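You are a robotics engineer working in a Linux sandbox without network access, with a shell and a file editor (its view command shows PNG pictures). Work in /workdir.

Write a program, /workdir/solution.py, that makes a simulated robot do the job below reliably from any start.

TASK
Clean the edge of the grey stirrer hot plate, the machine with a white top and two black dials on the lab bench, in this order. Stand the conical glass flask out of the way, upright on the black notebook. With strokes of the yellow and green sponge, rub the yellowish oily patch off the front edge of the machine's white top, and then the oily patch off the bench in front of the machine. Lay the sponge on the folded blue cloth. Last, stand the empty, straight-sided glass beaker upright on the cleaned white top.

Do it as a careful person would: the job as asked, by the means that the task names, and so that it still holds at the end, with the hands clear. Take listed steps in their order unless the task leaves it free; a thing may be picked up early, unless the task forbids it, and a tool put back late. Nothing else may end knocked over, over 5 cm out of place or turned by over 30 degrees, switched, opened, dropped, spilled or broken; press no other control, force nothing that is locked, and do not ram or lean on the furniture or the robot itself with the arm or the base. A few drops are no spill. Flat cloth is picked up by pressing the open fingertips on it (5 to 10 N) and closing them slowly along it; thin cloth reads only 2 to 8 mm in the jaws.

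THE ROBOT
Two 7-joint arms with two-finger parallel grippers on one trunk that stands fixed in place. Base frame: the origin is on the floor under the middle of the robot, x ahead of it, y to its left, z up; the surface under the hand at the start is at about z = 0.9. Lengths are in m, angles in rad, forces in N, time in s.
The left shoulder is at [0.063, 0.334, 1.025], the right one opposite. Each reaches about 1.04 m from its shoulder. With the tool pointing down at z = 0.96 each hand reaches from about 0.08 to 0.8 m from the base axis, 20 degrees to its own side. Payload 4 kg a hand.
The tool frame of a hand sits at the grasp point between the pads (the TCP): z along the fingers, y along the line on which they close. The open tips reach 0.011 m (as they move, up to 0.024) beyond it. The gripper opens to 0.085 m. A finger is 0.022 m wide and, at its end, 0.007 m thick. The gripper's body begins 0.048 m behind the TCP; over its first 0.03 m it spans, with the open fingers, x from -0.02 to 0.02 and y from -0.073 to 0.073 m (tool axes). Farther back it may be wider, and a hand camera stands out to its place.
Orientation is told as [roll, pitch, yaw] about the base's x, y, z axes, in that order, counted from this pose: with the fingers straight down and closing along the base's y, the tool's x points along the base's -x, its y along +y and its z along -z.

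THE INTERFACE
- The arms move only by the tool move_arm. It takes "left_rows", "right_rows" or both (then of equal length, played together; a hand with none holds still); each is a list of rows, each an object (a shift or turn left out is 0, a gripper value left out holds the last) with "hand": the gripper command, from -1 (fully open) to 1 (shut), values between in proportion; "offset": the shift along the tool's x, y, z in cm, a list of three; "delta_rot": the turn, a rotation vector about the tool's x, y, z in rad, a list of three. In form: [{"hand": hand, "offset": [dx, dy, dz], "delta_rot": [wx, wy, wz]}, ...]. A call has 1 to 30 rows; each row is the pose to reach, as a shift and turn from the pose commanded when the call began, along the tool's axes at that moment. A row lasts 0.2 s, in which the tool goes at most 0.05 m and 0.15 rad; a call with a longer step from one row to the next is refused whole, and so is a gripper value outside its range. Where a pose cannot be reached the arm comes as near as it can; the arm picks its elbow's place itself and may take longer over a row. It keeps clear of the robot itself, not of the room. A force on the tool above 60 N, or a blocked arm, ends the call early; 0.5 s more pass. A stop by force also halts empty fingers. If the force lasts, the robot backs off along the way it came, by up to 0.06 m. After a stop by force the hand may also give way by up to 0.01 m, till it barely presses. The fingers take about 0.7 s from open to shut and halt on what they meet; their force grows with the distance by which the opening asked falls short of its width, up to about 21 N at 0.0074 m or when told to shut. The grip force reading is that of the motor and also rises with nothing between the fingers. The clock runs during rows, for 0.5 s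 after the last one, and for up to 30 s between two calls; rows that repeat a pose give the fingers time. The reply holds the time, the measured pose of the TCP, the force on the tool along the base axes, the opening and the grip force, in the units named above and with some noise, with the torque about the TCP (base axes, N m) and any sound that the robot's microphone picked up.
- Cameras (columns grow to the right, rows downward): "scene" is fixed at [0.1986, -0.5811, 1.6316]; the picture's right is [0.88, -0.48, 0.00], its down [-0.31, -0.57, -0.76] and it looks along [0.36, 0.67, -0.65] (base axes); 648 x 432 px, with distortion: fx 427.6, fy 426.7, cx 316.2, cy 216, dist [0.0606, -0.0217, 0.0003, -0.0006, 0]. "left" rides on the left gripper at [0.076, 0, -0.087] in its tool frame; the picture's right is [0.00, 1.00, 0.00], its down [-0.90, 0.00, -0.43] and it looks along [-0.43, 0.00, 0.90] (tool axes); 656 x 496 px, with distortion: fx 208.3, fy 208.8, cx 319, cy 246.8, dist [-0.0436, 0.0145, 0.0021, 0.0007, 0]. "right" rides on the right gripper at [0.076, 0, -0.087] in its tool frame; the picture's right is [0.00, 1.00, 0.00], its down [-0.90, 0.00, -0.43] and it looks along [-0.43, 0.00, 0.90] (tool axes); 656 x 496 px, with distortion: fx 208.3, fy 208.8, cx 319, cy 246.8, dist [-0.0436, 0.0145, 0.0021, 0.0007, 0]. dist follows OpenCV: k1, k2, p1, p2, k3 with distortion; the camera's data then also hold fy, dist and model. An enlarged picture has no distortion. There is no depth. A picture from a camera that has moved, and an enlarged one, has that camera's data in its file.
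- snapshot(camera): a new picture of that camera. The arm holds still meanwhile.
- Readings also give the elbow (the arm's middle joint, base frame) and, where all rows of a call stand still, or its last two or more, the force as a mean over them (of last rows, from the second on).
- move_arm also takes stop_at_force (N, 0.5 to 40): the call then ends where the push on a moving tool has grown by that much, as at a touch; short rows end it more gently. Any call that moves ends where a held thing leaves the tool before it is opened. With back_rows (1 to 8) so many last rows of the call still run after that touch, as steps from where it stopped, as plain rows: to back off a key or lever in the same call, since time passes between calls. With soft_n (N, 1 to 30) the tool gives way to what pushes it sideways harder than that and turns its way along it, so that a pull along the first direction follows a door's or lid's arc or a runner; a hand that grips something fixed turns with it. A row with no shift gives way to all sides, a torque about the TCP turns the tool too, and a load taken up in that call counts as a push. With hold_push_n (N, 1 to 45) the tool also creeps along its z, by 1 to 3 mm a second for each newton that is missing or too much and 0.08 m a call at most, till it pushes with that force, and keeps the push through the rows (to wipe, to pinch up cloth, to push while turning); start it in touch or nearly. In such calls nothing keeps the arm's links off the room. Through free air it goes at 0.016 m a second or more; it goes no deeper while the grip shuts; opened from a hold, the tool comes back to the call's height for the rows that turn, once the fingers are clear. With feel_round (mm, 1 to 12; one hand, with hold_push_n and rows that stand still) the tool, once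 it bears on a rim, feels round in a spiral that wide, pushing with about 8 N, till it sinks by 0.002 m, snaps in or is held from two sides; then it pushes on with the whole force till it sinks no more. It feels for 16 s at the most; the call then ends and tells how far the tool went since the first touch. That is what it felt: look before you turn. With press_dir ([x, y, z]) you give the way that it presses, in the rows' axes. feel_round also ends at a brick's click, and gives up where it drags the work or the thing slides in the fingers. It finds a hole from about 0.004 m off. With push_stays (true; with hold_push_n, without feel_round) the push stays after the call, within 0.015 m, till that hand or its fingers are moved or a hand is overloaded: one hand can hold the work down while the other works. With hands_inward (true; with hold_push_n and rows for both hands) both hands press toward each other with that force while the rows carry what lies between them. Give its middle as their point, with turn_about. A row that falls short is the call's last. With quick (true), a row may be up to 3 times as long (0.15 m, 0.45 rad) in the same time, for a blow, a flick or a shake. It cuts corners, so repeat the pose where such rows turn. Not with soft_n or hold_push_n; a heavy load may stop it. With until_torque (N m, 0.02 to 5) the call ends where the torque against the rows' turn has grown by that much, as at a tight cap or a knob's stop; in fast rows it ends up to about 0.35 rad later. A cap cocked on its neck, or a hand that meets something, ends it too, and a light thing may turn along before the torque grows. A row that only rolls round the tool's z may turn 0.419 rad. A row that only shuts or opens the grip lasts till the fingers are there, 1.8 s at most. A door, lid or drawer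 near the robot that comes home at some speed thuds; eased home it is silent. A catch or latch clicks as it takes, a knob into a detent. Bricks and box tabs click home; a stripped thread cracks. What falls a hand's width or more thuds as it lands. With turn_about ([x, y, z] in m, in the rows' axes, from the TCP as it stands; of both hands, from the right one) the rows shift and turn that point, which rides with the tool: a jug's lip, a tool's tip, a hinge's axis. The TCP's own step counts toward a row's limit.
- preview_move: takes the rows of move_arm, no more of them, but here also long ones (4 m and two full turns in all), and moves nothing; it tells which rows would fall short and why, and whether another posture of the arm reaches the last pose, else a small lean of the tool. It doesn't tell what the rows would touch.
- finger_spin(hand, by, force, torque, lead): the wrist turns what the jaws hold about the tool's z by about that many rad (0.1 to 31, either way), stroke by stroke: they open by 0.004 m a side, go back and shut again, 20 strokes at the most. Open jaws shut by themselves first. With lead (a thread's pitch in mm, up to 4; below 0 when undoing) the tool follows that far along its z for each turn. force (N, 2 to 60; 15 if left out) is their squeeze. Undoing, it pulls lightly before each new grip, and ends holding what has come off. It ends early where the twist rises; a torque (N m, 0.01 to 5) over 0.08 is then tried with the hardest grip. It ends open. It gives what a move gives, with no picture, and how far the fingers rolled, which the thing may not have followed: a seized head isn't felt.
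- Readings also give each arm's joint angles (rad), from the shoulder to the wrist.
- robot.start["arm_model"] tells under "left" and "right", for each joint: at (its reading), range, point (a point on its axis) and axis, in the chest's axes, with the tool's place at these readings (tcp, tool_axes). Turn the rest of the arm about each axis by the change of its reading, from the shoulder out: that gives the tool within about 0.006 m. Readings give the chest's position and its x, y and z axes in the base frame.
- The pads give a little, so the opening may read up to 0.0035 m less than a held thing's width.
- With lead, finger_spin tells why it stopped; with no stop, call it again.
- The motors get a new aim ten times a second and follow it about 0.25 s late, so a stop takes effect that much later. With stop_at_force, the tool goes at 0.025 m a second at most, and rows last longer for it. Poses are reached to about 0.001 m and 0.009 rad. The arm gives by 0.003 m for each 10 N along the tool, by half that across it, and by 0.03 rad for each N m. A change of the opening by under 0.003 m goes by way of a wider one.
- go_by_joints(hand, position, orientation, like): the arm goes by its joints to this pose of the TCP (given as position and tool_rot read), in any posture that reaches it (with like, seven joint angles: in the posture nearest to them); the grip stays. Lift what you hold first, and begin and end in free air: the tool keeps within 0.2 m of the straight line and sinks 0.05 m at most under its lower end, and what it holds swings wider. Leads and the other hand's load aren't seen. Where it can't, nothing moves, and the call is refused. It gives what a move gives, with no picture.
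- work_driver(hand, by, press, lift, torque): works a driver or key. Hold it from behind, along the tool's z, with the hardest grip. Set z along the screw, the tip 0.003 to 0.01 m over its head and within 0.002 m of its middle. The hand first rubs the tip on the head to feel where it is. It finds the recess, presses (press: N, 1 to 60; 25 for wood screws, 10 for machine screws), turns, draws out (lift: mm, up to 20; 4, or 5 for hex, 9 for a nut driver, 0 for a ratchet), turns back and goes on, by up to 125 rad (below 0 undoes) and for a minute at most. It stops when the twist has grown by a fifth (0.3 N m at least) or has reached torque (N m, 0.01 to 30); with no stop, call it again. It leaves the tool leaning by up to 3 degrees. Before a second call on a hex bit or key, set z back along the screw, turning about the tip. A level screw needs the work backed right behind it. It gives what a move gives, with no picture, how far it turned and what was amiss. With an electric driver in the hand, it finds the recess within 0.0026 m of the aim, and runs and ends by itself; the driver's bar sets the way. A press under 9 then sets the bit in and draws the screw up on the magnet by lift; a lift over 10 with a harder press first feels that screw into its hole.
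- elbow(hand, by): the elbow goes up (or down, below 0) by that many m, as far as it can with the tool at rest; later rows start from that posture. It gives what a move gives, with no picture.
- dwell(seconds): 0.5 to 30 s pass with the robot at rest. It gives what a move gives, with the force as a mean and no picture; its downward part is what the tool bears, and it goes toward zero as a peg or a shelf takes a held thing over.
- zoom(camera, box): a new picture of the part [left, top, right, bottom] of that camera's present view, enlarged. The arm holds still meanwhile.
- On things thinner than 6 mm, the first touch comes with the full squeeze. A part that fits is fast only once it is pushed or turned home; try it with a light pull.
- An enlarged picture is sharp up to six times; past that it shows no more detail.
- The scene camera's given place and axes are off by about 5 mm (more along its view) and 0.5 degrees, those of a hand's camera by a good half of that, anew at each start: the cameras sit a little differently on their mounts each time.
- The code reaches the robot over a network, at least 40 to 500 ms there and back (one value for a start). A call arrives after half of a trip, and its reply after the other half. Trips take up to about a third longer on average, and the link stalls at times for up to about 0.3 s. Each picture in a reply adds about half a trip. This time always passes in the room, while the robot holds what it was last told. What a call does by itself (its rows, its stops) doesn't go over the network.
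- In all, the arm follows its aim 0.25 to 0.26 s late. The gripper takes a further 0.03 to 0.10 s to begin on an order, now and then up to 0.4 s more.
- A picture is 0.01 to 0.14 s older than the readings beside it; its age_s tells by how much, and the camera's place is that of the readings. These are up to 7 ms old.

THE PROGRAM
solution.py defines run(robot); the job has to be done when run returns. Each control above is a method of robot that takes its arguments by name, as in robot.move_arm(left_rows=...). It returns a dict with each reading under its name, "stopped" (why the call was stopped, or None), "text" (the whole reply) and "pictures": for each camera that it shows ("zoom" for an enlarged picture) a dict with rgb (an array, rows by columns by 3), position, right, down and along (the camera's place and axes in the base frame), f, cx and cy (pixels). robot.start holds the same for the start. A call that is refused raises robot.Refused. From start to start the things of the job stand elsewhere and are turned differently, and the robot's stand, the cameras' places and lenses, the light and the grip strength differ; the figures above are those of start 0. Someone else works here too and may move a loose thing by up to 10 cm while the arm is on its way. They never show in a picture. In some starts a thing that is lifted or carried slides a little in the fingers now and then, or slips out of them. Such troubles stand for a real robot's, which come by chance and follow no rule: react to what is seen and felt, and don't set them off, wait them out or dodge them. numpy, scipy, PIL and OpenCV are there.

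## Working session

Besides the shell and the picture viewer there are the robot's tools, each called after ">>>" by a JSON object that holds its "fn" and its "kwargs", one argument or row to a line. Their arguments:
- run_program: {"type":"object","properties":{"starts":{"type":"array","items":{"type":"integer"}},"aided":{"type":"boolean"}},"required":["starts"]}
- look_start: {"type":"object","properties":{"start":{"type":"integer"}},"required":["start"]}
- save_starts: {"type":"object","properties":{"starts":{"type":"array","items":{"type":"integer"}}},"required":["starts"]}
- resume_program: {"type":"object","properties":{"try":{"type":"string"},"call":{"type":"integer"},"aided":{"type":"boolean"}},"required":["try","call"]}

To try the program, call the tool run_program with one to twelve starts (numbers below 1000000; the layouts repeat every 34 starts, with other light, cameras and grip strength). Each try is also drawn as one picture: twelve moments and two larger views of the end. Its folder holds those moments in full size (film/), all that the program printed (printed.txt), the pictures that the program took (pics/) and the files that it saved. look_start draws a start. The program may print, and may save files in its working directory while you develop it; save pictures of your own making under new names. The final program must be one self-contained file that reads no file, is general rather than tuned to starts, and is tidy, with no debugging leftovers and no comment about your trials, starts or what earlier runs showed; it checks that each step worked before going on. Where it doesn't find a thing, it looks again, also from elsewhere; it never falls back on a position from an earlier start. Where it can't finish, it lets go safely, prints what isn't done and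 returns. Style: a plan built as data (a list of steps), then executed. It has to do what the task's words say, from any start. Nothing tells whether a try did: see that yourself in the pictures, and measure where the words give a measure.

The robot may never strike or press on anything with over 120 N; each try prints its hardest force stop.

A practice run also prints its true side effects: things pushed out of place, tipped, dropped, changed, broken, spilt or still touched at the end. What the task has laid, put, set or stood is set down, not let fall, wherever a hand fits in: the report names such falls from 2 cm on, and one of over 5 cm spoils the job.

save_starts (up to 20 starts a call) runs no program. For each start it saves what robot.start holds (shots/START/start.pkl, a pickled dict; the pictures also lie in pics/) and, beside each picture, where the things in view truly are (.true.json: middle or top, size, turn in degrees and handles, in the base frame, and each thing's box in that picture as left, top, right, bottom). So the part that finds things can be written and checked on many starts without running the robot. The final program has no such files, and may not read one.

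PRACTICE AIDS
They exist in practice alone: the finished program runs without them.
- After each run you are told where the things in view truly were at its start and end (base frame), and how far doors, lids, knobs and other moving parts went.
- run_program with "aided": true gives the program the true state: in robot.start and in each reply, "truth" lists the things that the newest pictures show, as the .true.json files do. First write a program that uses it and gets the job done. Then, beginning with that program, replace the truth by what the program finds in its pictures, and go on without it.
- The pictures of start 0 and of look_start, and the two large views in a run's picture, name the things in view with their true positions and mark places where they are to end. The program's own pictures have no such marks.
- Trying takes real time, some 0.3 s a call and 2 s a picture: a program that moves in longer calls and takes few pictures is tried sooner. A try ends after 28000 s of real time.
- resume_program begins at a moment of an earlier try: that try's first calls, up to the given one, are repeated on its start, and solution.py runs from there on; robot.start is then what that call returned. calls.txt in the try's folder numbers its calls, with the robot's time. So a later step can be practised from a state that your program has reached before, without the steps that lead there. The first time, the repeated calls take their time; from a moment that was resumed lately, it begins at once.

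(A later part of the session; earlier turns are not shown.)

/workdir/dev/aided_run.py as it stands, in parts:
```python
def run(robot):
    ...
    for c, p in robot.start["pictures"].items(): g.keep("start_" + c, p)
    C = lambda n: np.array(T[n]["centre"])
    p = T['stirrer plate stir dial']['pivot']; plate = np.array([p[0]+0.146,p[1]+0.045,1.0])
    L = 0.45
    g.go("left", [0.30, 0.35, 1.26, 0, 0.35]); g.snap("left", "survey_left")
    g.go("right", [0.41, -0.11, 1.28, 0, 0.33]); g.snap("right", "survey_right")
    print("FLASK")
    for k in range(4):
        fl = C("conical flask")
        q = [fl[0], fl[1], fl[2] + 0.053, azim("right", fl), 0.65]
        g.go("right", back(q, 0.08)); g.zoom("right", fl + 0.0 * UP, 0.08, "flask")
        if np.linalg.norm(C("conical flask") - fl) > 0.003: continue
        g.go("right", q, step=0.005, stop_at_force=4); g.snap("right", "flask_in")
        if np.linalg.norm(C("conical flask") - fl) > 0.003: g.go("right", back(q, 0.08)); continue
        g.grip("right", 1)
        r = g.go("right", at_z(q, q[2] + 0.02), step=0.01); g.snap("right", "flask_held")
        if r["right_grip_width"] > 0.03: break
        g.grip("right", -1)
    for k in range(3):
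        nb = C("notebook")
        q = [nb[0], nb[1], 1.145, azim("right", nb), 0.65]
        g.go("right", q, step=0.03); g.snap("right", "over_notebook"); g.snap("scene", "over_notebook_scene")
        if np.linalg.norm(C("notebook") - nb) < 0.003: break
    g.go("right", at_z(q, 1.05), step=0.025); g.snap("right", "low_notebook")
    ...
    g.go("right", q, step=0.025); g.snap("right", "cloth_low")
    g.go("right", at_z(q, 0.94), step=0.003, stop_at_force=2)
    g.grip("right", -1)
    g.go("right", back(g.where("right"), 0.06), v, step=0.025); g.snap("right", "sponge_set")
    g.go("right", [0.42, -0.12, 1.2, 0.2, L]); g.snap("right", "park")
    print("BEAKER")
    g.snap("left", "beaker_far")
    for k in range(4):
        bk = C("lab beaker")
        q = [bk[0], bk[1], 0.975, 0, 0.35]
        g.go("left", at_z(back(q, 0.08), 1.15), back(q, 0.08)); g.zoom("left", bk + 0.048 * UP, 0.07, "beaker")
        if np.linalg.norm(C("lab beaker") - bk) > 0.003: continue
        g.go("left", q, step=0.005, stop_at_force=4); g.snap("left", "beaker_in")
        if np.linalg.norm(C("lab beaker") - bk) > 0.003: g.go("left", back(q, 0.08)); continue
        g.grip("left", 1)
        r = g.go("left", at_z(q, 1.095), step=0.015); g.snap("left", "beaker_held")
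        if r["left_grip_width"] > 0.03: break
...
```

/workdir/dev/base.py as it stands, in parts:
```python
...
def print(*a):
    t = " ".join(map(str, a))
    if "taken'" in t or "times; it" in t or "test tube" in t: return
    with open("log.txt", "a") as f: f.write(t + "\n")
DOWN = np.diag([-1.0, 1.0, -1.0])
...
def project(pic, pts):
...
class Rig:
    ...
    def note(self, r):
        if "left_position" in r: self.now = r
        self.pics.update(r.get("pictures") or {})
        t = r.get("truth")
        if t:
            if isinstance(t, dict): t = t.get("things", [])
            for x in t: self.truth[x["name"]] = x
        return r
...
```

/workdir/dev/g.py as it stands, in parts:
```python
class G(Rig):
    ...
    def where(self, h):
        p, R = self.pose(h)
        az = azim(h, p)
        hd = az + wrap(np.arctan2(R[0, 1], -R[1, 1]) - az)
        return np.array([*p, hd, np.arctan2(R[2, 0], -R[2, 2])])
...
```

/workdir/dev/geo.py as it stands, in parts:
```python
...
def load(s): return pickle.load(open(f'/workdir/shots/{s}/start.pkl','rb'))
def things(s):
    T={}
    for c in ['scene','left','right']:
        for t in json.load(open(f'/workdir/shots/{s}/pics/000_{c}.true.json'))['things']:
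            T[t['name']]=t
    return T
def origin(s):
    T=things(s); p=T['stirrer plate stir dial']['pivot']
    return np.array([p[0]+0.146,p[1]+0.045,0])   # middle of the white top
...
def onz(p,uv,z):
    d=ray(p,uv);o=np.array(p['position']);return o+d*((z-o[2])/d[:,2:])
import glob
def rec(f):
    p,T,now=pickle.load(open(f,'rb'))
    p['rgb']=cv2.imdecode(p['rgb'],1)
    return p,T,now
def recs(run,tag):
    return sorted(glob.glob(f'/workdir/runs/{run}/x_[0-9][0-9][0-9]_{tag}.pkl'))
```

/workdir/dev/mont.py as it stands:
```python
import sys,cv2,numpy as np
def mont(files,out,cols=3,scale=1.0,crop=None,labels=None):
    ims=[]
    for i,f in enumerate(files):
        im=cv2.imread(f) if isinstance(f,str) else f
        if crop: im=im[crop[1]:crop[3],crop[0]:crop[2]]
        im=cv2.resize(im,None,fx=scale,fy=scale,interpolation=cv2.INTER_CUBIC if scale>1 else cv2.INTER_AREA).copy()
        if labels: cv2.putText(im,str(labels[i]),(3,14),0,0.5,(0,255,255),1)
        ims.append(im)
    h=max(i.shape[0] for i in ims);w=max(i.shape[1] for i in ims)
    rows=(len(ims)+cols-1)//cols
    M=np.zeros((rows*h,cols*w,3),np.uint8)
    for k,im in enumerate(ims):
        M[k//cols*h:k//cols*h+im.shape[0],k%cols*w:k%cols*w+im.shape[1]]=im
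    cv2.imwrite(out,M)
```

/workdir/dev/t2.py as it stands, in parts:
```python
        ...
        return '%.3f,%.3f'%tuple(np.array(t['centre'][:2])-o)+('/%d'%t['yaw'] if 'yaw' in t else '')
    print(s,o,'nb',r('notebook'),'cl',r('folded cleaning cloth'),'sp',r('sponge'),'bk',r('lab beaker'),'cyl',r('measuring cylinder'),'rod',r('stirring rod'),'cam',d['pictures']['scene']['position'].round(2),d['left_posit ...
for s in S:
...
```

View /workdir/dev/m1.png

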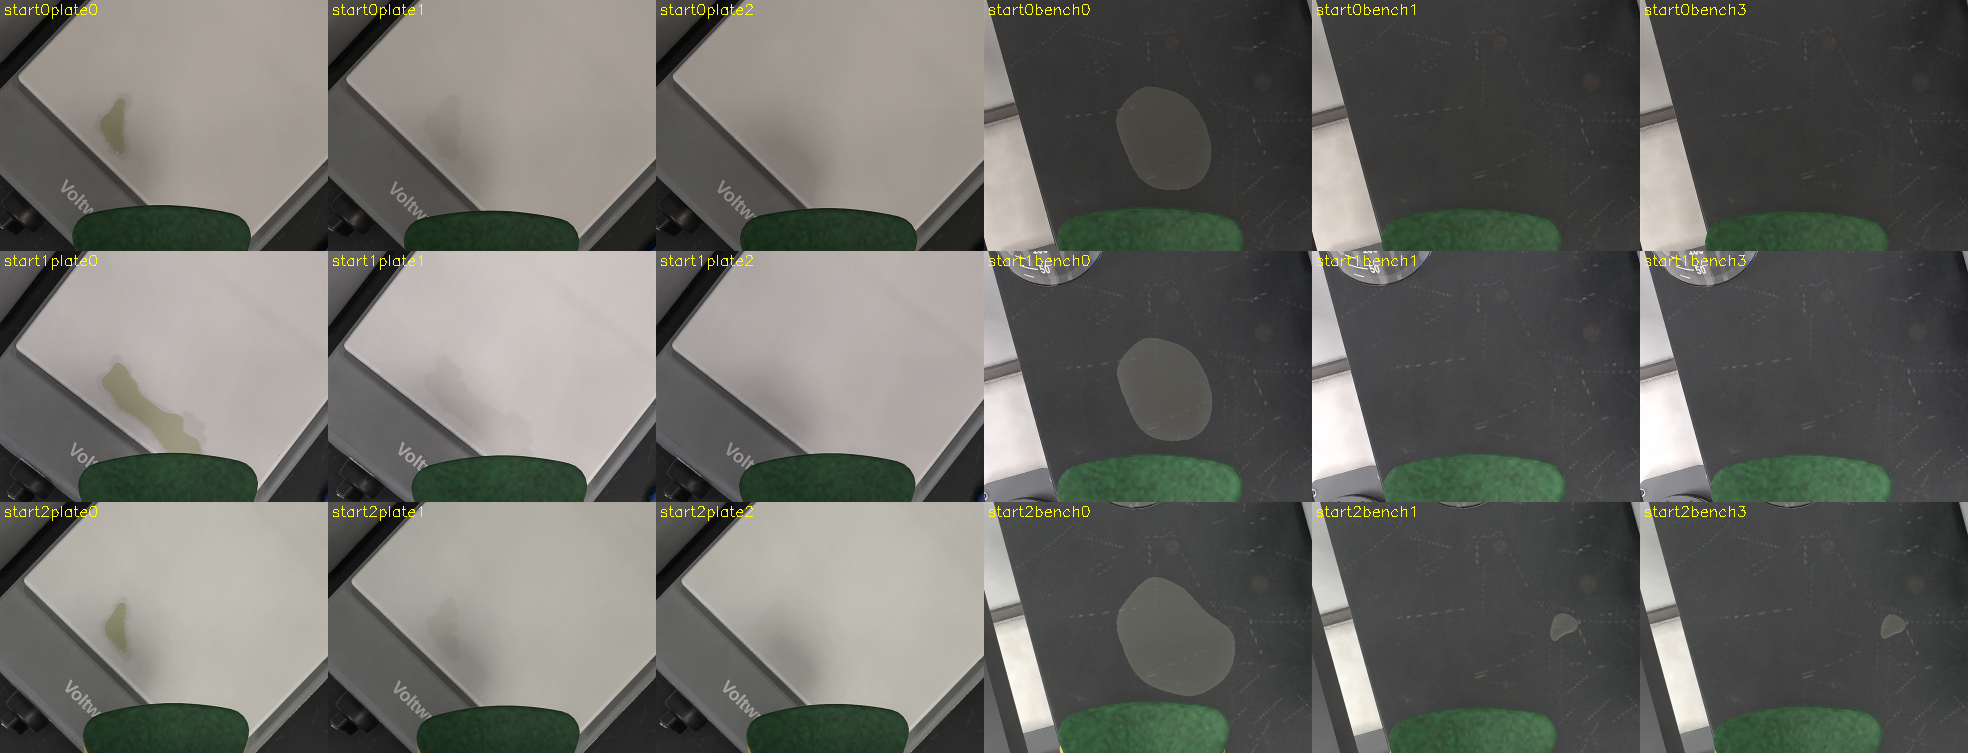

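```bash
cd /workdir/dev; python3 -c "
from mont import *; from geo import *
I=[];L=[]
for r,t in [(2,'survey_left'),(2,'survey_right'),(2,'flask_zoom'),(2,'flask_in'),(2,'over_notebook'),(2,'cloth'),(2,'beaker_zoom'),(3,'beaker_zoom'),(2,'beaker_in'),(2,'beaker_held'),(2,'over_plate'),(2,'beaker_set_zoom')]:
    I.append(rec(recs('005_start%d'%r,t)[0])[0]['rgb'][...,::-1]);L.append(t)
mont(I,'m1.png',4,0.75,labels=L)"
```

```text
(no output)
```

View /workdir/dev/m1.png

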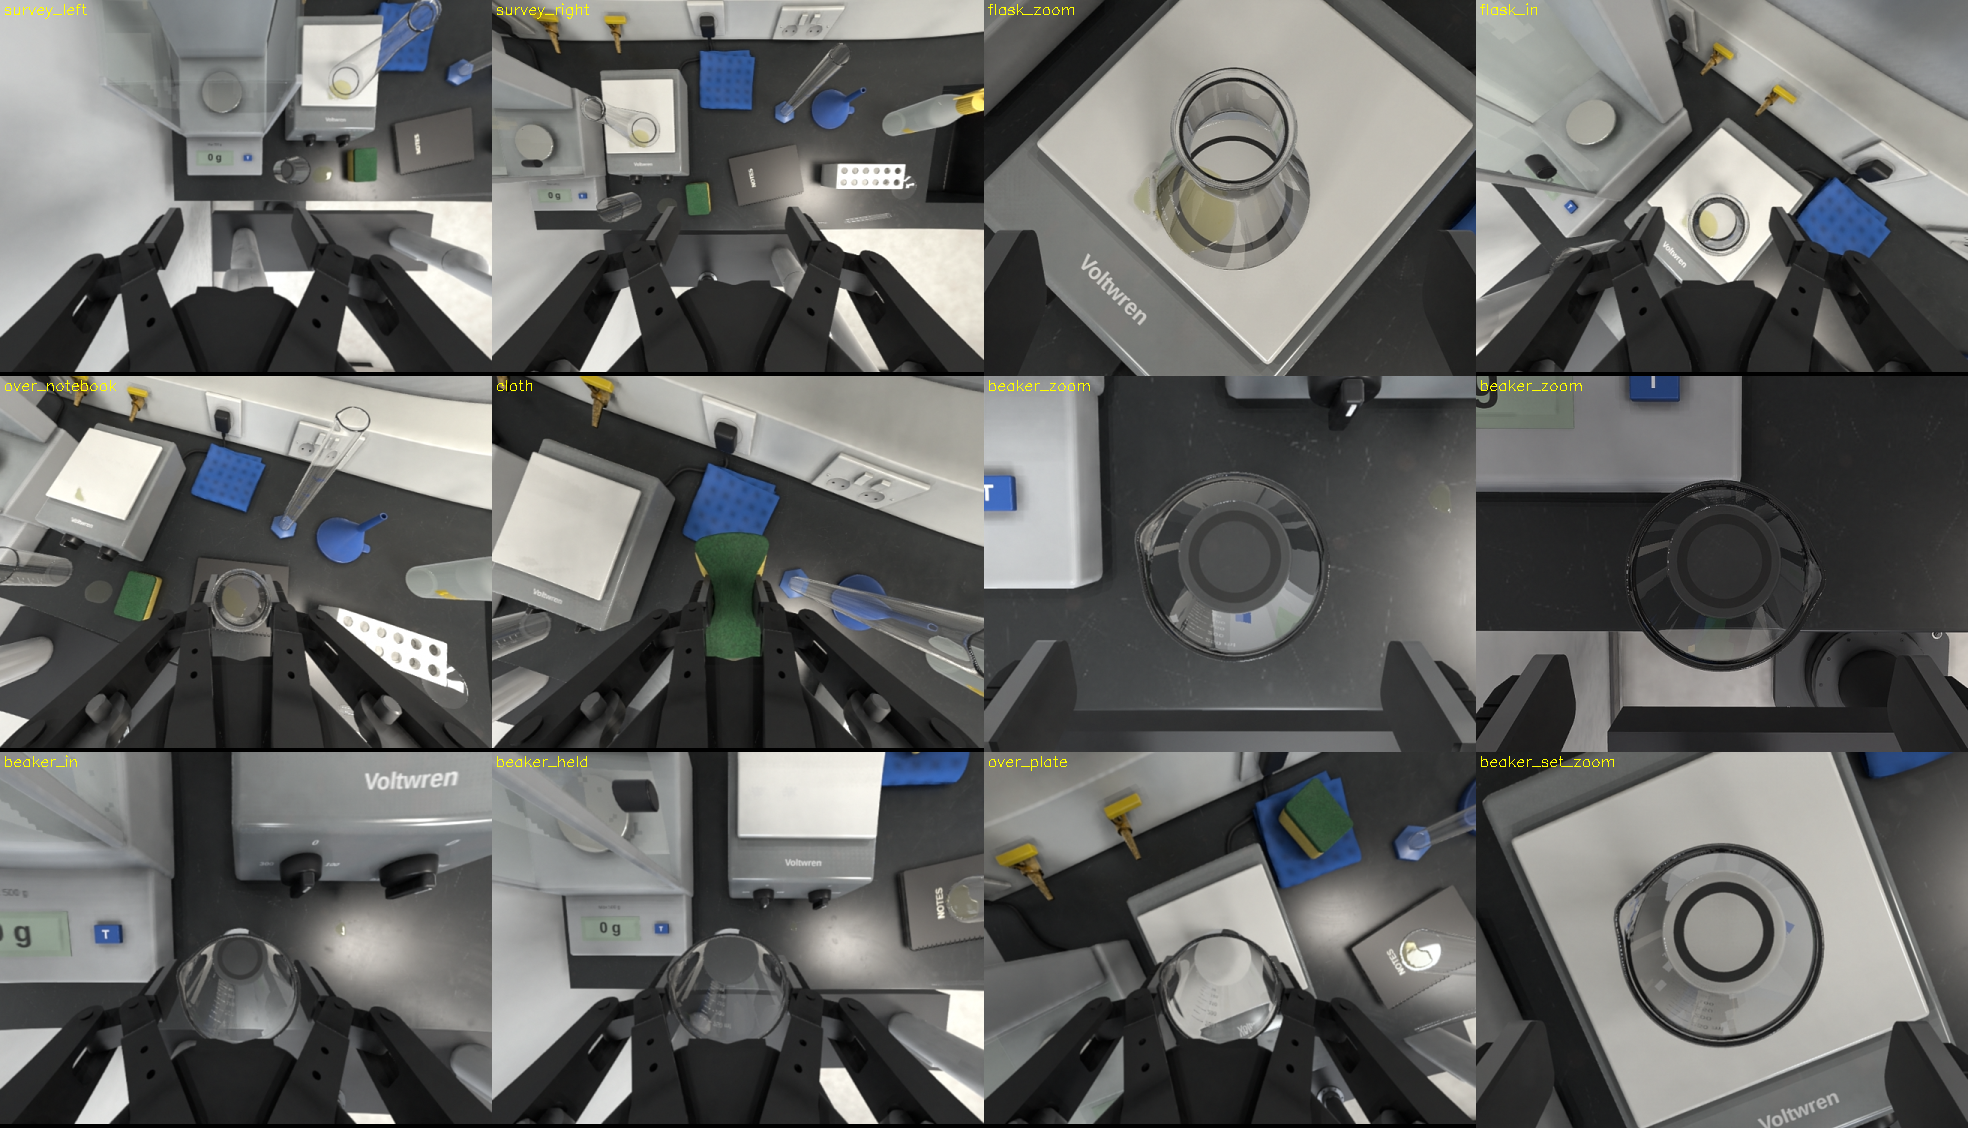

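```bash
cd /workdir/dev; cat > vis.py <<'E'
import numpy as np, cv2
from scipy.signal import fftconvolve
from base import project

class Grid:
    def __init__(self, middle, half, cell):
        self.cell = cell
        n = np.ceil(np.broadcast_to(half, 2) / cell).astype(int)
        xs, ys = (middle[k] + cell * np.arange(-n[k], n[k] + 1) for k in (0, 1))
        self.xy = np.stack(np.meshgrid(xs, ys, indexing="ij"), -1)
    def peak(self, score):
        at = np.unravel_index(np.argmax(score), score.shape)
        return self.xy[at], float(score[at])

def blur(a, s): return cv2.GaussianBlur(a, (0, 0), s)

def top_view(pic, grid, z):
    pts = np.dstack([grid.xy, np.full(grid.xy.shape[:2], z)])
    uv = project(pic, pts).astype(np.float32)
    rgb = pic["rgb"].astype(np.float32)
    h, w = rgb.shape[:2]
    per_cell = pic["f"] * grid.cell / np.linalg.norm(pts.mean((0, 1)) - pic["position"])
    if per_cell > 1.3: rgb = blur(rgb, 0.4 * per_cell)
    seen = (uv[..., 0] > 1) & (uv[..., 0] < w - 2) & (uv[..., 1] > 1) & (uv[..., 1] < h - 2)
    if pic.get("hand"):
        x, y = np.abs(uv[..., 0] - pic["cx"]) / pic["f"], (uv[..., 1] - pic["cy"]) / pic["f"]
        seen &= (y < 0.13 + 0.6 * np.maximum(x - 0.5, 0)) | ((x < 0.27) & (y < 0.55))
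    return cv2.remap(rgb, uv[..., 0], uv[..., 1], cv2.INTER_LINEAR, borderMode=cv2.BORDER_REPLICATE), seen

def edge_field(pic, grid, z, faint=0.012):
    rgb, seen = top_view(pic, grid, z)
    tone = np.log(rgb + 15)
    gx, gy = cv2.Scharr(tone, -1, 0, 1) / 32, cv2.Scharr(tone, -1, 1, 0) / 32
    a, b, e = (blur(v.mean(2), 0.8) for v in (gx * gx - gy * gy, 2 * gx * gy, gx * gx + gy * gy))
    return (a + 1j * b) / (e + faint ** 2) * seen

def offsets(reach, cell):
    n = int(np.ceil(reach / cell)) + 3
    k = cell * np.arange(-n, n + 1)
    return k[:, None] + 1j * k[None, :]

def ring(radius, cell):
    d = offsets(radius, cell)
    w = np.exp(-0.5 * ((np.abs(d) - radius) / (0.7 * cell)) ** 2)
    return w / w.sum() * np.exp(-2j * np.angle(d))

def frame(size, yaw, cell):
    d = offsets(np.hypot(*size) / 2, cell) * np.exp(-1j * yaw)
    u, v = np.abs(d.real) - size[0] / 2, np.abs(d.imag) - size[1] / 2
    w = np.exp(-0.5 * (np.maximum(u, v) / (0.8 * cell)) ** 2)
    return w / w.sum() * np.where(u > v, 1, -1) * np.exp(-2j * yaw)

def match(field, pattern):
    return fftconvolve(field, pattern, "same").real
E
cat > e1.py <<'E'
from geo import *; from vis import *
np.set_printoptions(precision=4,suppress=True,linewidth=200)
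for tag,name,zs in [('flask_zoom','conical flask',[(0.144,0.014,0.026),(0.002,0.024,0.036),(0.012,0.036,0.046)]),('beaker_zoom','lab beaker',[(0.094,0.030,0.040),(0.002,0.02,0.038)]),('beaker_set_zoom','lab beaker',[(0.094,0.030,0.040),(0.002,0.02,0.038)])]:
  for f in recs('005_start[23]',tag):
    p,T,now=rec(f);c=np.array(T[name]['centre']);z0=T[name]['foot_top_z'][0]
    for dz,r0,r1 in zs:
        g=Grid(c,0.06,0.0005);F=edge_field(p,g,z0+dz)
        near=np.linalg.norm(g.xy-c[:2],axis=2)<0.008
        R=np.arange(r0,r1,0.001);res=[g.peak(match(F,ring(r,g.cell))*near) for r in R]
        k=np.argmax([s for _,s in res])
        print(tag,dz,'best r %.3f'%R[k],res[k][0]-c[:2],' '.join('%d:%d'%(round(r*1000),s*100) for r,(_,s) in zip(R,res)))
for f in recs('005_start*','flask_full'):
    p,T,now=rec(f);pv=T['stirrer plate stir dial']['pivot'];c=np.array([pv[0]+0.146,pv[1]+0.045])
    g=Grid(c,0.12,0.001);F=edge_field(p,g,1.0)
    best=max([(g.peak(match(F,frame((a,b),0,g.cell)))[::-1]+(a,b)) for a in np.arange(0.156,0.176,0.002) for b in np.arange(0.156,0.176,0.002)],key=lambda t:t[0])
    print(best[0],best[1]-c,best[2:])
E
python3 e1.py
```

```text
flask_zoom 0.144 best r 0.016 [0.0015 0.001 ] 14:74 15:94 16:98 17:96 18:93 19:79 20:48 21:41 22:37 23:51 24:54 25:50
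flask_zoom 0.002 best r 0.029 [0.0025 0.002 ] 24:32 25:34 26:38 27:41 28:75 29:76 30:70 31:72 32:75 33:66 34:56 35:60
flask_zoom 0.012 best r 0.040 [0.001  0.0005] 36:60 37:47 38:53 39:63 40:71 41:66 42:55 43:41 44:35 45:34 46:32
flask_zoom 0.144 best r 0.017 [ 0.0025 -0.0005] 14:78 15:87 16:98 17:98 18:95 19:92 20:68 21:47 22:40 23:43 24:53 25:55
flask_zoom 0.002 best r 0.029 [ 0.003 -0.001] 24:33 25:35 26:40 27:40 28:67 29:83 30:76 31:77 32:76 33:78 34:53 35:62
flask_zoom 0.012 best r 0.041 [ 0.002  -0.0015] 36:59 37:52 38:49 39:59 40:75 41:77 42:64 43:56 44:47 45:36 46:34
beaker_zoom 0.094 best r 0.034 [ 0.0035 -0.0005] 30:58 31:70 32:87 33:88 34:90 35:90 36:80 37:48 38:42 39:40 40:37
beaker_zoom 0.002 best r 0.027 [ 0.0015 -0.0015] 20:75 21:94 22:58 23:54 24:64 25:52 26:78 27:96 28:73 29:65 30:73 31:62 32:83 33:80 34:55 35:32 36:28 37:25
beaker_zoom 0.094 best r 0.035 [-0.001   0.0025] 30:65 31:67 32:74 33:83 34:83 35:84 36:83 37:74 38:44 39:40 40:34
beaker_zoom 0.002 best r 0.028 [-0.0015  0.0015] 20:40 21:66 22:94 23:65 24:56 25:65 26:52 27:86 28:95 29:61 30:71 31:71 32:71 33:85 34:78 35:39 36:42 37:42
beaker_set_zoom 0.094 best r 0.036 [ 0.0015 -0.0015] 30:66 31:92 32:94 33:94 34:95 35:96 36:96 37:69 38:48 39:42 40:38
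beaker_set_zoom 0.002 best r 0.027 [ 0.0015 -0.002 ] 20:79 21:99 22:98 23:72 24:79 25:77 26:94 27:99 28:95 29:72 30:74 31:67 32:75 33:77 34:55 35:35 36:36 37:43
beaker_set_zoom 0.094 best r 0.037 [-0.001   0.0015] 30:69 31:74 32:92 33:93 34:93 35:94 36:95 37:96 38:60 39:48 40:43
beaker_set_zoom 0.002 best r 0.028 [-0.0005  0.0015] 20:55 21:97 22:97 23:82 24:76 25:77 26:68 27:97 28:98 29:73 30:79 31:76 32:70 33:92 34:92 35:54 36:54 37:51
0.9544958397211014 [0.    0.001] (np.float64(0.17400000000000002), np.float64(0.17400000000000002))
0.9711791214846188 [ 0.    -0.001] (np.float64(0.17400000000000002), np.float64(0.17400000000000002))
0.9752364420383747 [0.002 0.002] (np.float64(0.17200000000000001), np.float64(0.17200000000000001))
0.9752017876062479 [0.003 0.   ] (np.float64(0.17400000000000002), np.float64(0.17400000000000002))
```

```bash
cd /workdir/dev; cat > e2.py <<'E'
from geo import *; from vis import *
import time
np.set_printoptions(precision=3,suppress=True,linewidth=200)
def second(g,S,xy,d=0.04):
    return g.peak(np.where(np.linalg.norm(g.xy-xy,axis=2)>d,S,-1))[1]
for s in range(24):
    d=load(s);T=things(s);P=d['pictures']
    for h in('left','right'):P[h]['hand']=h
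    g=Grid((0.52,-0.03),(0.33,0.5),0.0025)
    t=time.time()
    out=f'{s:2d}'
    for cams in (['left'],['left','right'],['left','right','scene']):
        S=np.mean([0.6*match(edge_field(P[c],g,0.994),ring(0.0342,g.cell))+0.4*match(edge_field(P[c],g,0.903),ring(0.033,g.cell)) for c in cams],0)
        xy,sc=g.peak(S);out+=' | bk %4.1f %.2f %.2f'%(1000*np.linalg.norm(xy-T['lab beaker']['centre'][:2]),sc,second(g,S,xy))
    g=Grid((0.52,-0.1),(0.33,0.45),0.003)
    for cams in (['right'],['left','right']):
        F=np.mean([edge_field(P[c],g,0.912) for c in cams],0)
        S=np.max([match(F,frame((0.152,0.21),a,g.cell)) for a in np.radians(np.arange(0,180,2))],0)
        xy,sc=g.peak(S);out+=' | nb %4.1f %.2f %.2f'%(1000*np.linalg.norm(xy-T['notebook']['centre'][:2]),sc,second(g,S,xy,0.08))
    print(out,'%.1fs'%(time.time()-t))
E
python3 e2.py; python3 -c "
from mont import *; from geo import *; from vis import *
I=[]
for s in range(24):
    o=origin(s);p=load(s)['pictures']['left'];g=Grid(o[:2]+[-0.25,0.02],(0.085,0.12),0.001)
    I.append(np.clip(top_view(p,g,0.9)[0]*1.7,0,255).astype('uint8')[::-1,::-1,::-1])
mont(I,'m1.png',6,1,labels=range(24))"
```

```text
 0 | bk 315.1 0.60 0.50 | bk  4.7 0.46 0.34 | bk  2.9 0.44 0.32 | nb  2.2 0.70 0.62 | nb  5.1 0.74 0.50 0.9s
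 1 | bk  6.2 0.63 0.49 | bk  4.3 0.55 0.29 | bk  4.3 0.45 0.22 | nb  4.5 0.73 0.59 | nb  4.1 0.77 0.43 0.7s
 2 | bk  4.9 0.66 0.63 | bk  6.4 0.61 0.34 | bk  2.8 0.43 0.26 | nb  5.0 0.90 0.70 | nb  2.0 0.89 0.52 0.7s
 3 | bk 341.8 0.49 0.48 | bk  4.7 0.53 0.36 | bk  4.7 0.53 0.30 | nb 11.7 0.82 0.56 | nb  4.5 0.80 0.45 0.7s
 4 | bk  4.5 0.60 0.58 | bk  2.8 0.58 0.34 | bk  2.1 0.43 0.26 | nb  5.1 0.70 0.61 | nb  4.5 0.77 0.52 0.7s
 5 | bk  3.5 0.62 0.51 | bk  4.0 0.60 0.36 | bk  4.6 0.49 0.40 | nb  7.8 0.77 0.55 | nb  5.0 0.76 0.44 0.7s
 6 | bk 385.1 0.55 0.51 | bk  4.3 0.43 0.31 | bk  2.7 0.38 0.31 | nb  6.0 0.76 0.60 | nb  6.7 0.78 0.48 0.7s
 7 | bk  5.2 0.48 0.45 | bk  2.9 0.44 0.35 | bk  2.9 0.49 0.33 | nb  4.1 0.79 0.60 | nb  4.5 0.83 0.46 0.7s
 8 | bk  3.2 0.50 0.43 | bk  3.2 0.52 0.31 | bk  5.1 0.49 0.30 | nb  3.2 0.69 0.56 | nb  2.0 0.65 0.43 0.7s
 9 | bk  1.8 0.60 0.59 | bk  1.8 0.59 0.34 | bk  1.8 0.49 0.42 | nb  1.0 0.81 0.57 | nb  1.0 0.82 0.48 0.8s
10 | bk  8.5 0.57 0.48 | bk  4.7 0.57 0.31 | bk  8.2 0.51 0.28 | nb  6.3 0.91 0.58 | nb  6.3 0.86 0.43 0.8s
11 | bk 313.3 0.60 0.51 | bk  2.9 0.56 0.35 | bk  4.7 0.49 0.29 | nb  5.1 0.77 0.55 | nb  5.1 0.80 0.49 0.8s
12 | bk  6.5 0.56 0.49 | bk  5.6 0.51 0.31 | bk  5.6 0.35 0.22 | nb  6.3 0.75 0.55 | nb  6.1 0.81 0.45 0.8s
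13 | bk  6.5 0.52 0.48 | bk  8.9 0.51 0.32 | bk  8.9 0.52 0.34 | nb  5.1 0.90 0.62 | nb  8.2 0.87 0.47 0.8s
14 | bk  3.5 0.59 0.50 | bk  1.0 0.56 0.36 | bk  2.7 0.52 0.29 | nb  2.0 0.86 0.53 | nb  5.8 0.83 0.41 0.7s
15 | bk  1.0 0.59 0.49 | bk  2.9 0.59 0.32 | bk  1.0 0.49 0.27 | nb  4.1 0.70 0.60 | nb  6.4 0.77 0.48 0.8s
16 | bk 410.8 0.64 0.57 | bk  2.9 0.54 0.33 | bk  4.7 0.54 0.35 | nb 10.3 0.82 0.57 | nb  9.2 0.80 0.52 0.8s
17 | bk  1.1 0.65 0.54 | bk  4.6 0.63 0.34 | bk  4.6 0.58 0.35 | nb  9.2 0.82 0.57 | nb  9.2 0.80 0.43 0.8s
18 | bk 275.1 0.54 0.48 | bk  4.5 0.49 0.33 | bk  7.3 0.43 0.34 | nb  1.0 0.87 0.63 | nb  3.2 0.87 0.47 0.8s
19 | bk  9.0 0.63 0.54 | bk  4.0 0.53 0.33 | bk  6.8 0.54 0.28 | nb  4.1 0.71 0.57 | nb  4.1 0.68 0.49 0.8s
20 | bk  9.8 0.60 0.51 | bk  9.5 0.47 0.31 | bk  9.8 0.48 0.31 | nb  2.8 0.81 0.58 | nb  5.4 0.84 0.48 0.8s
21 | bk  2.7 0.50 0.40 | bk 243.7 0.29 0.29 | bk  1.0 0.31 0.27 | nb  8.2 0.77 0.57 | nb  2.2 0.67 0.44 0.8s
22 | bk  5.1 0.57 0.55 | bk  6.0 0.55 0.30 | bk  6.5 0.51 0.38 | nb 10.6 0.76 0.58 | nb 10.6 0.80 0.56 0.8s
23 | bk  5.0 0.61 0.40 | bk  5.6 0.55 0.31 | bk  5.6 0.54 0.31 | nb 12.5 0.75 0.55 | nb 10.0 0.69 0.43 0.7s
```

View /workdir/dev/m1.png

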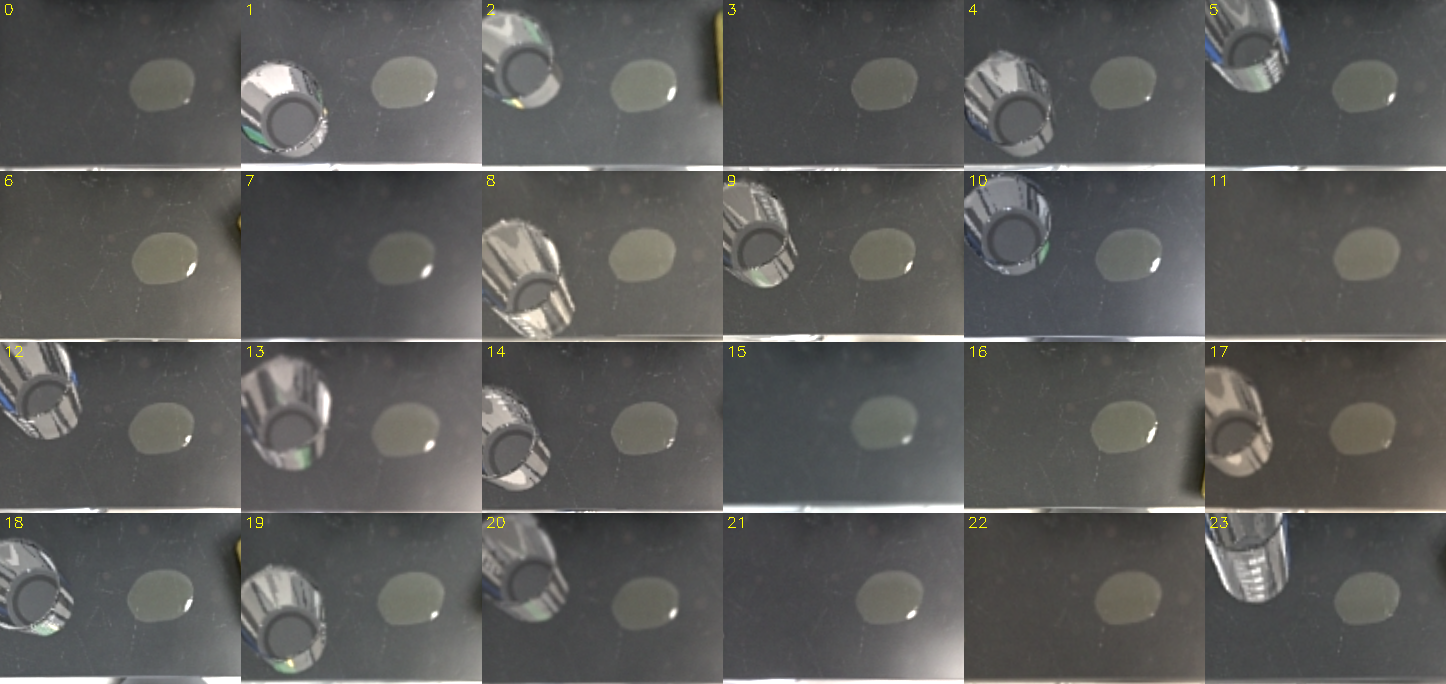

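```bash
cd /workdir/dev; python3 -c "
from mont import *; from geo import *; from vis import *
I=[];L=[]
for s in (2,):
  o=origin(s)
  for t in ['start_left','survey_left','survey_right','over_notebook','low_notebook','flask_set_full','sponge','sponge_in','sponge_held','plate0_left_full','bench0_full','bench0_left_zoom','bench1_zoom','beaker_far','end_left']:
    p,T,now=rec(recs('005_start%d'%s,t)[0]);g=Grid(o[:2]+[-0.25,-0.02],(0.085,0.12),0.0007)
    I.append(np.clip(top_view(p,g,0.9)[0]*1.5,0,255).astype('uint8')[::-1,::-1,::-1]);L.append(t+' %.0f'%now['clock'])
mont(I,'m1.png',5,1,labels=L)"
```

```text
(no output)
```

View /workdir/dev/m1.png

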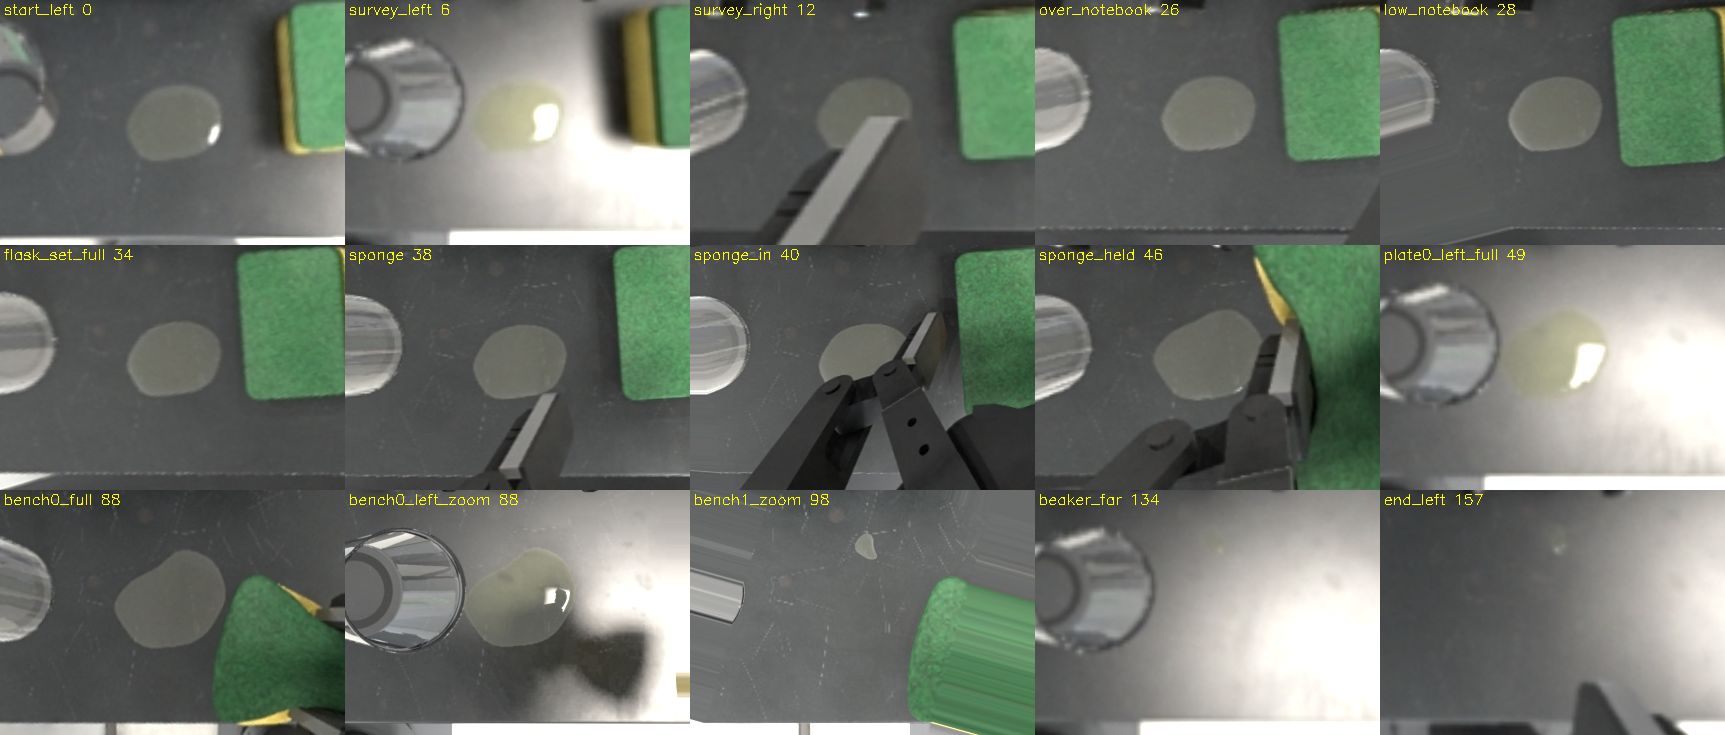

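```bash
cd /workdir/dev; cat > e3.py <<'E'
from geo import *; from vis import *; from mont import *; from base import att,DOWN,Rot
import builtins; print=builtins.print
np.set_printoptions(precision=4,suppress=True,linewidth=200)
I=[]
for f in recs('005_start*','beaker_zoom'):
    p,T,now=rec(f);c=np.array(T['lab beaker']['centre'])
    g=Grid(c,0.06,0.0007);F=edge_field(p,g,0.994);S=sum(match(F,ring(r,g.cell)) for r in (0.0325,0.0342,0.0358))/3;xy,s=g.peak(S)
    if s<0.6: continue
    th=np.radians(T['lab beaker']['yaw'])+np.linspace(-np.pi/2,1.5*np.pi,648);r=np.linspace(0.045,0.025,80)
    P=np.stack([xy[0]+r[:,None]*np.cos(th),xy[1]+r[:,None]*np.sin(th),np.full((80,648),0.994)],-1);uv=project(p,P).astype('f4')
    I.append(np.clip(1.8*cv2.remap(p['rgb'],uv[...,0],uv[...,1],1)[...,::-1].astype(float),0,255).astype('uint8'))
A=[np.vstack(I)]
def sag(p,now,h,circ,d):
    t=np.array(now[h+'_position']);g=Grid(t,0.06,0.001);near=np.linalg.norm(g.xy-t[:2],axis=2)<0.012;o=[]
    for dz in np.arange(-0.006,0.05,0.003):
        o.append([g.peak(match(edge_field(p,g,t[2]+d-dz-z),ring(r,g.cell))*near)[1] for z,r in circ])
    return '\n      '.join(' '.join('%2d'%(100*v) for v in row) for row in np.array(o).T)
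for f in recs('005_start[123]','over_plate')+recs('005_start[12]','beaker_held'):
    p,T,now=rec(f);print('bk   ',sag(p,now,'left',[(0.001,0.0342),(0.092,0.032)],0.02))
p['rgb']=cv2.imread('../runs/007_start0/s1.png')[...,::-1];print('slid ',sag(p,now,'left',[(0.001,0.0342),(0.092,0.032)],0.023));A.append(p['rgb'][...,::-1])
for f in recs('005_start[12]','flask_held')+recs('005_start[03]','over_notebook'):
    p,T,now=rec(f);print('fl   ',sag(p,now,'right',[(0.001,0.0175)],0.02))
w=0.022
H=[(0,s*(w/2+0.004),z,0.012) for s in(-1,1) for z in (0.008,-0.012)]+[(0,s*(w/2+0.014),-0.035,0.015) for s in(-1,1)]+[(0,s*(0.043+0.13*w),-0.068,0.021) for s in(-1,1)]+[(0,0,-0.075,0.03),(0,0,-0.11,0.042),(0,0,-0.15,0.047),(0,0,-0.2,0.048),(0.078,0,-0.097,0.022),(0.075,0.025,-0.15,0.03),(0.075,-0.025,-0.15,0.03),(-0.05,0,-0.115,0.028)]
H=np.array(H)
for r,t in [('004_start8','scene_sponge'),('004_start8','scene_wipe'),('003_start5','scene_hand')]:
    p,T,now=pickle.load(open(f'../runs/{r}/x_{t}.pkl','rb'));im=cv2.imread(f'../runs/{r}/x_{t}.png')
    R=Rot.from_euler('xyz',now['right_tool_rot']).as_matrix()@DOWN;P=H[:,:3]@R.T+now['right_position']
    for q,uv,rad in zip(P,project(p,P),H[:,3]): cv2.circle(im,tuple(uv.astype(int).tolist()),int(p['f']*rad/((q-p['position'])@p['along'])),(0,0,255),1)
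    A.append(im)
Y=[]
for r,t in [(0,'plate0'),(1,'plate1'),(1,'bench0'),(2,'bench1')]:
    a=np.log(blur(rec(recs('005_start%d'%r,t+'_zoom')[0])[0]['rgb'].astype('f4'),2)+15);y=(a[...,0]+a[...,1])/2-a[...,2];y-=np.median(y)
    Y.append(cv2.resize(cv2.applyColorMap(np.clip((y+0.05)/0.2*255,0,255).astype('uint8'),cv2.COLORMAP_JET),(328,250)))
A.append(np.vstack([np.hstack(Y[:2]),np.hstack(Y[2:])]))
mont(A,'m1.png',3,0.9)
E
python3 e3.py
```

```text
bk    70 79 87 88 82 74 66 66 61 62 62 60 57 55 53 51 47 46 45
      80 82 80 79 76 69 61 56 54 52 49 49 49 50 50 50 48 49 49
bk    78 87 90 87 76 67 58 59 61 64 65 62 58 57 55 53 49 43 41
      74 74 73 70 63 56 51 50 48 48 49 50 50 49 47 45 43 41 40
bk    88 88 81 65 59 50 56 59 57 58 60 60 60 58 58 56 54 52 48
      70 62 56 54 53 54 53 51 49 45 43 40 36 34 33 33 32 31 31
bk    56 66 77 83 80 64 60 58 54 40 36 33 29 33 36 37 39 41 41
      53 57 59 61 63 62 58 52 45 44 43 38 38 39 38 36 36 34 33
bk    55 74 81 77 74 62 56 58 49 47 44 41 38 35 37 38 38 36 35
      70 73 74 76 77 74 68 60 55 52 50 48 47 45 43 43 41 40 38
slid  34 38 40 51 55 51 45 39 34 42 49 54 54 56 59 72 80 83 84
      30 28 31 32 34 37 38 38 38 38 38 39 38 36 43 51 54 54 53
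fl    64 68 71 73 77 80 82 84 86 89 91 91 90 89 87 88 89 90 89
fl    73 79 82 85 86 89 89 90 88 86 84 85 87 88 87 87 84 82 82
fl    77 81 84 86 86 83 79 76 71 66 62 64 67 69 72 74 74 74 75
fl    78 83 85 88 88 86 82 76 77 77 75 70 69 68 68 67 66 67 71
```

View /workdir/dev/m1.png

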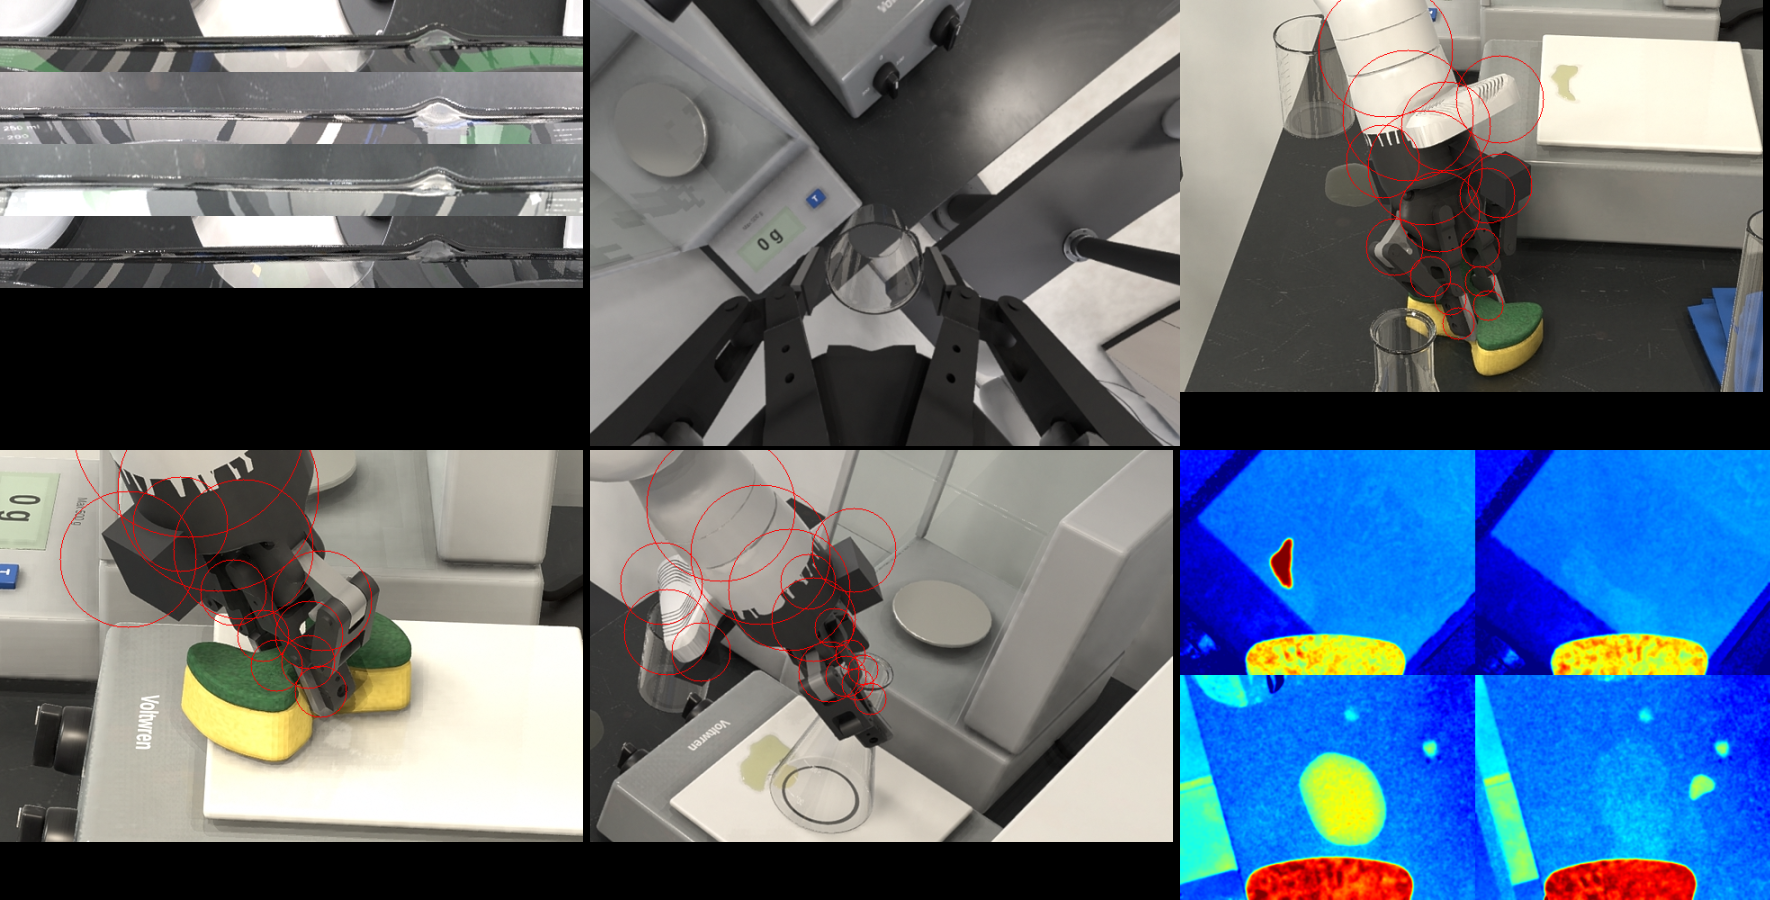

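```bash
cd /workdir/dev; cat > e4.py <<'E'
from geo import *; from vis import *; from mont import *
Y=[];L=[]
for r,t in [(2,'bench0'),(2,'bench1'),(2,'bench2'),(2,'bench3'),(1,'bench1'),(1,'bench3')]:
    a=np.log(blur(rec(recs('005_start%d'%r,t+'_zoom')[0])[0]['rgb'].astype('f4'),4)+15);y=a[...,1]-a[...,2];y-=np.median(y)
    Y.append(cv2.applyColorMap(np.clip((y+0.03)/0.09*255,0,255).astype('uint8'),cv2.COLORMAP_JET));L.append(t)
for r,t in [(1,'plate1'),(1,'plate2'),(1,'plate3'),(2,'plate2'),(2,'plate3')]:
    a=np.log(blur(rec(recs('005_start%d'%r,t+'_zoom')[0])[0]['rgb'].astype('f4'),2)+15).mean(2);y=a-blur(a,15)
    Y.append(np.repeat(np.clip((y+0.015)/0.03*255,0,255).astype('uint8')[...,None],3,2));L.append(t)
Y.append(cv2.resize(cv2.convertScaleAbs(cv2.imread('../runs/004_start8/x_scene_sponge.png')[120:400,80:440],alpha=2),(656,502)));L.append('')
mont(Y,'m1.png',6,0.45,labels=L)
E
python3 e4.py
```

```text
(no output)
```

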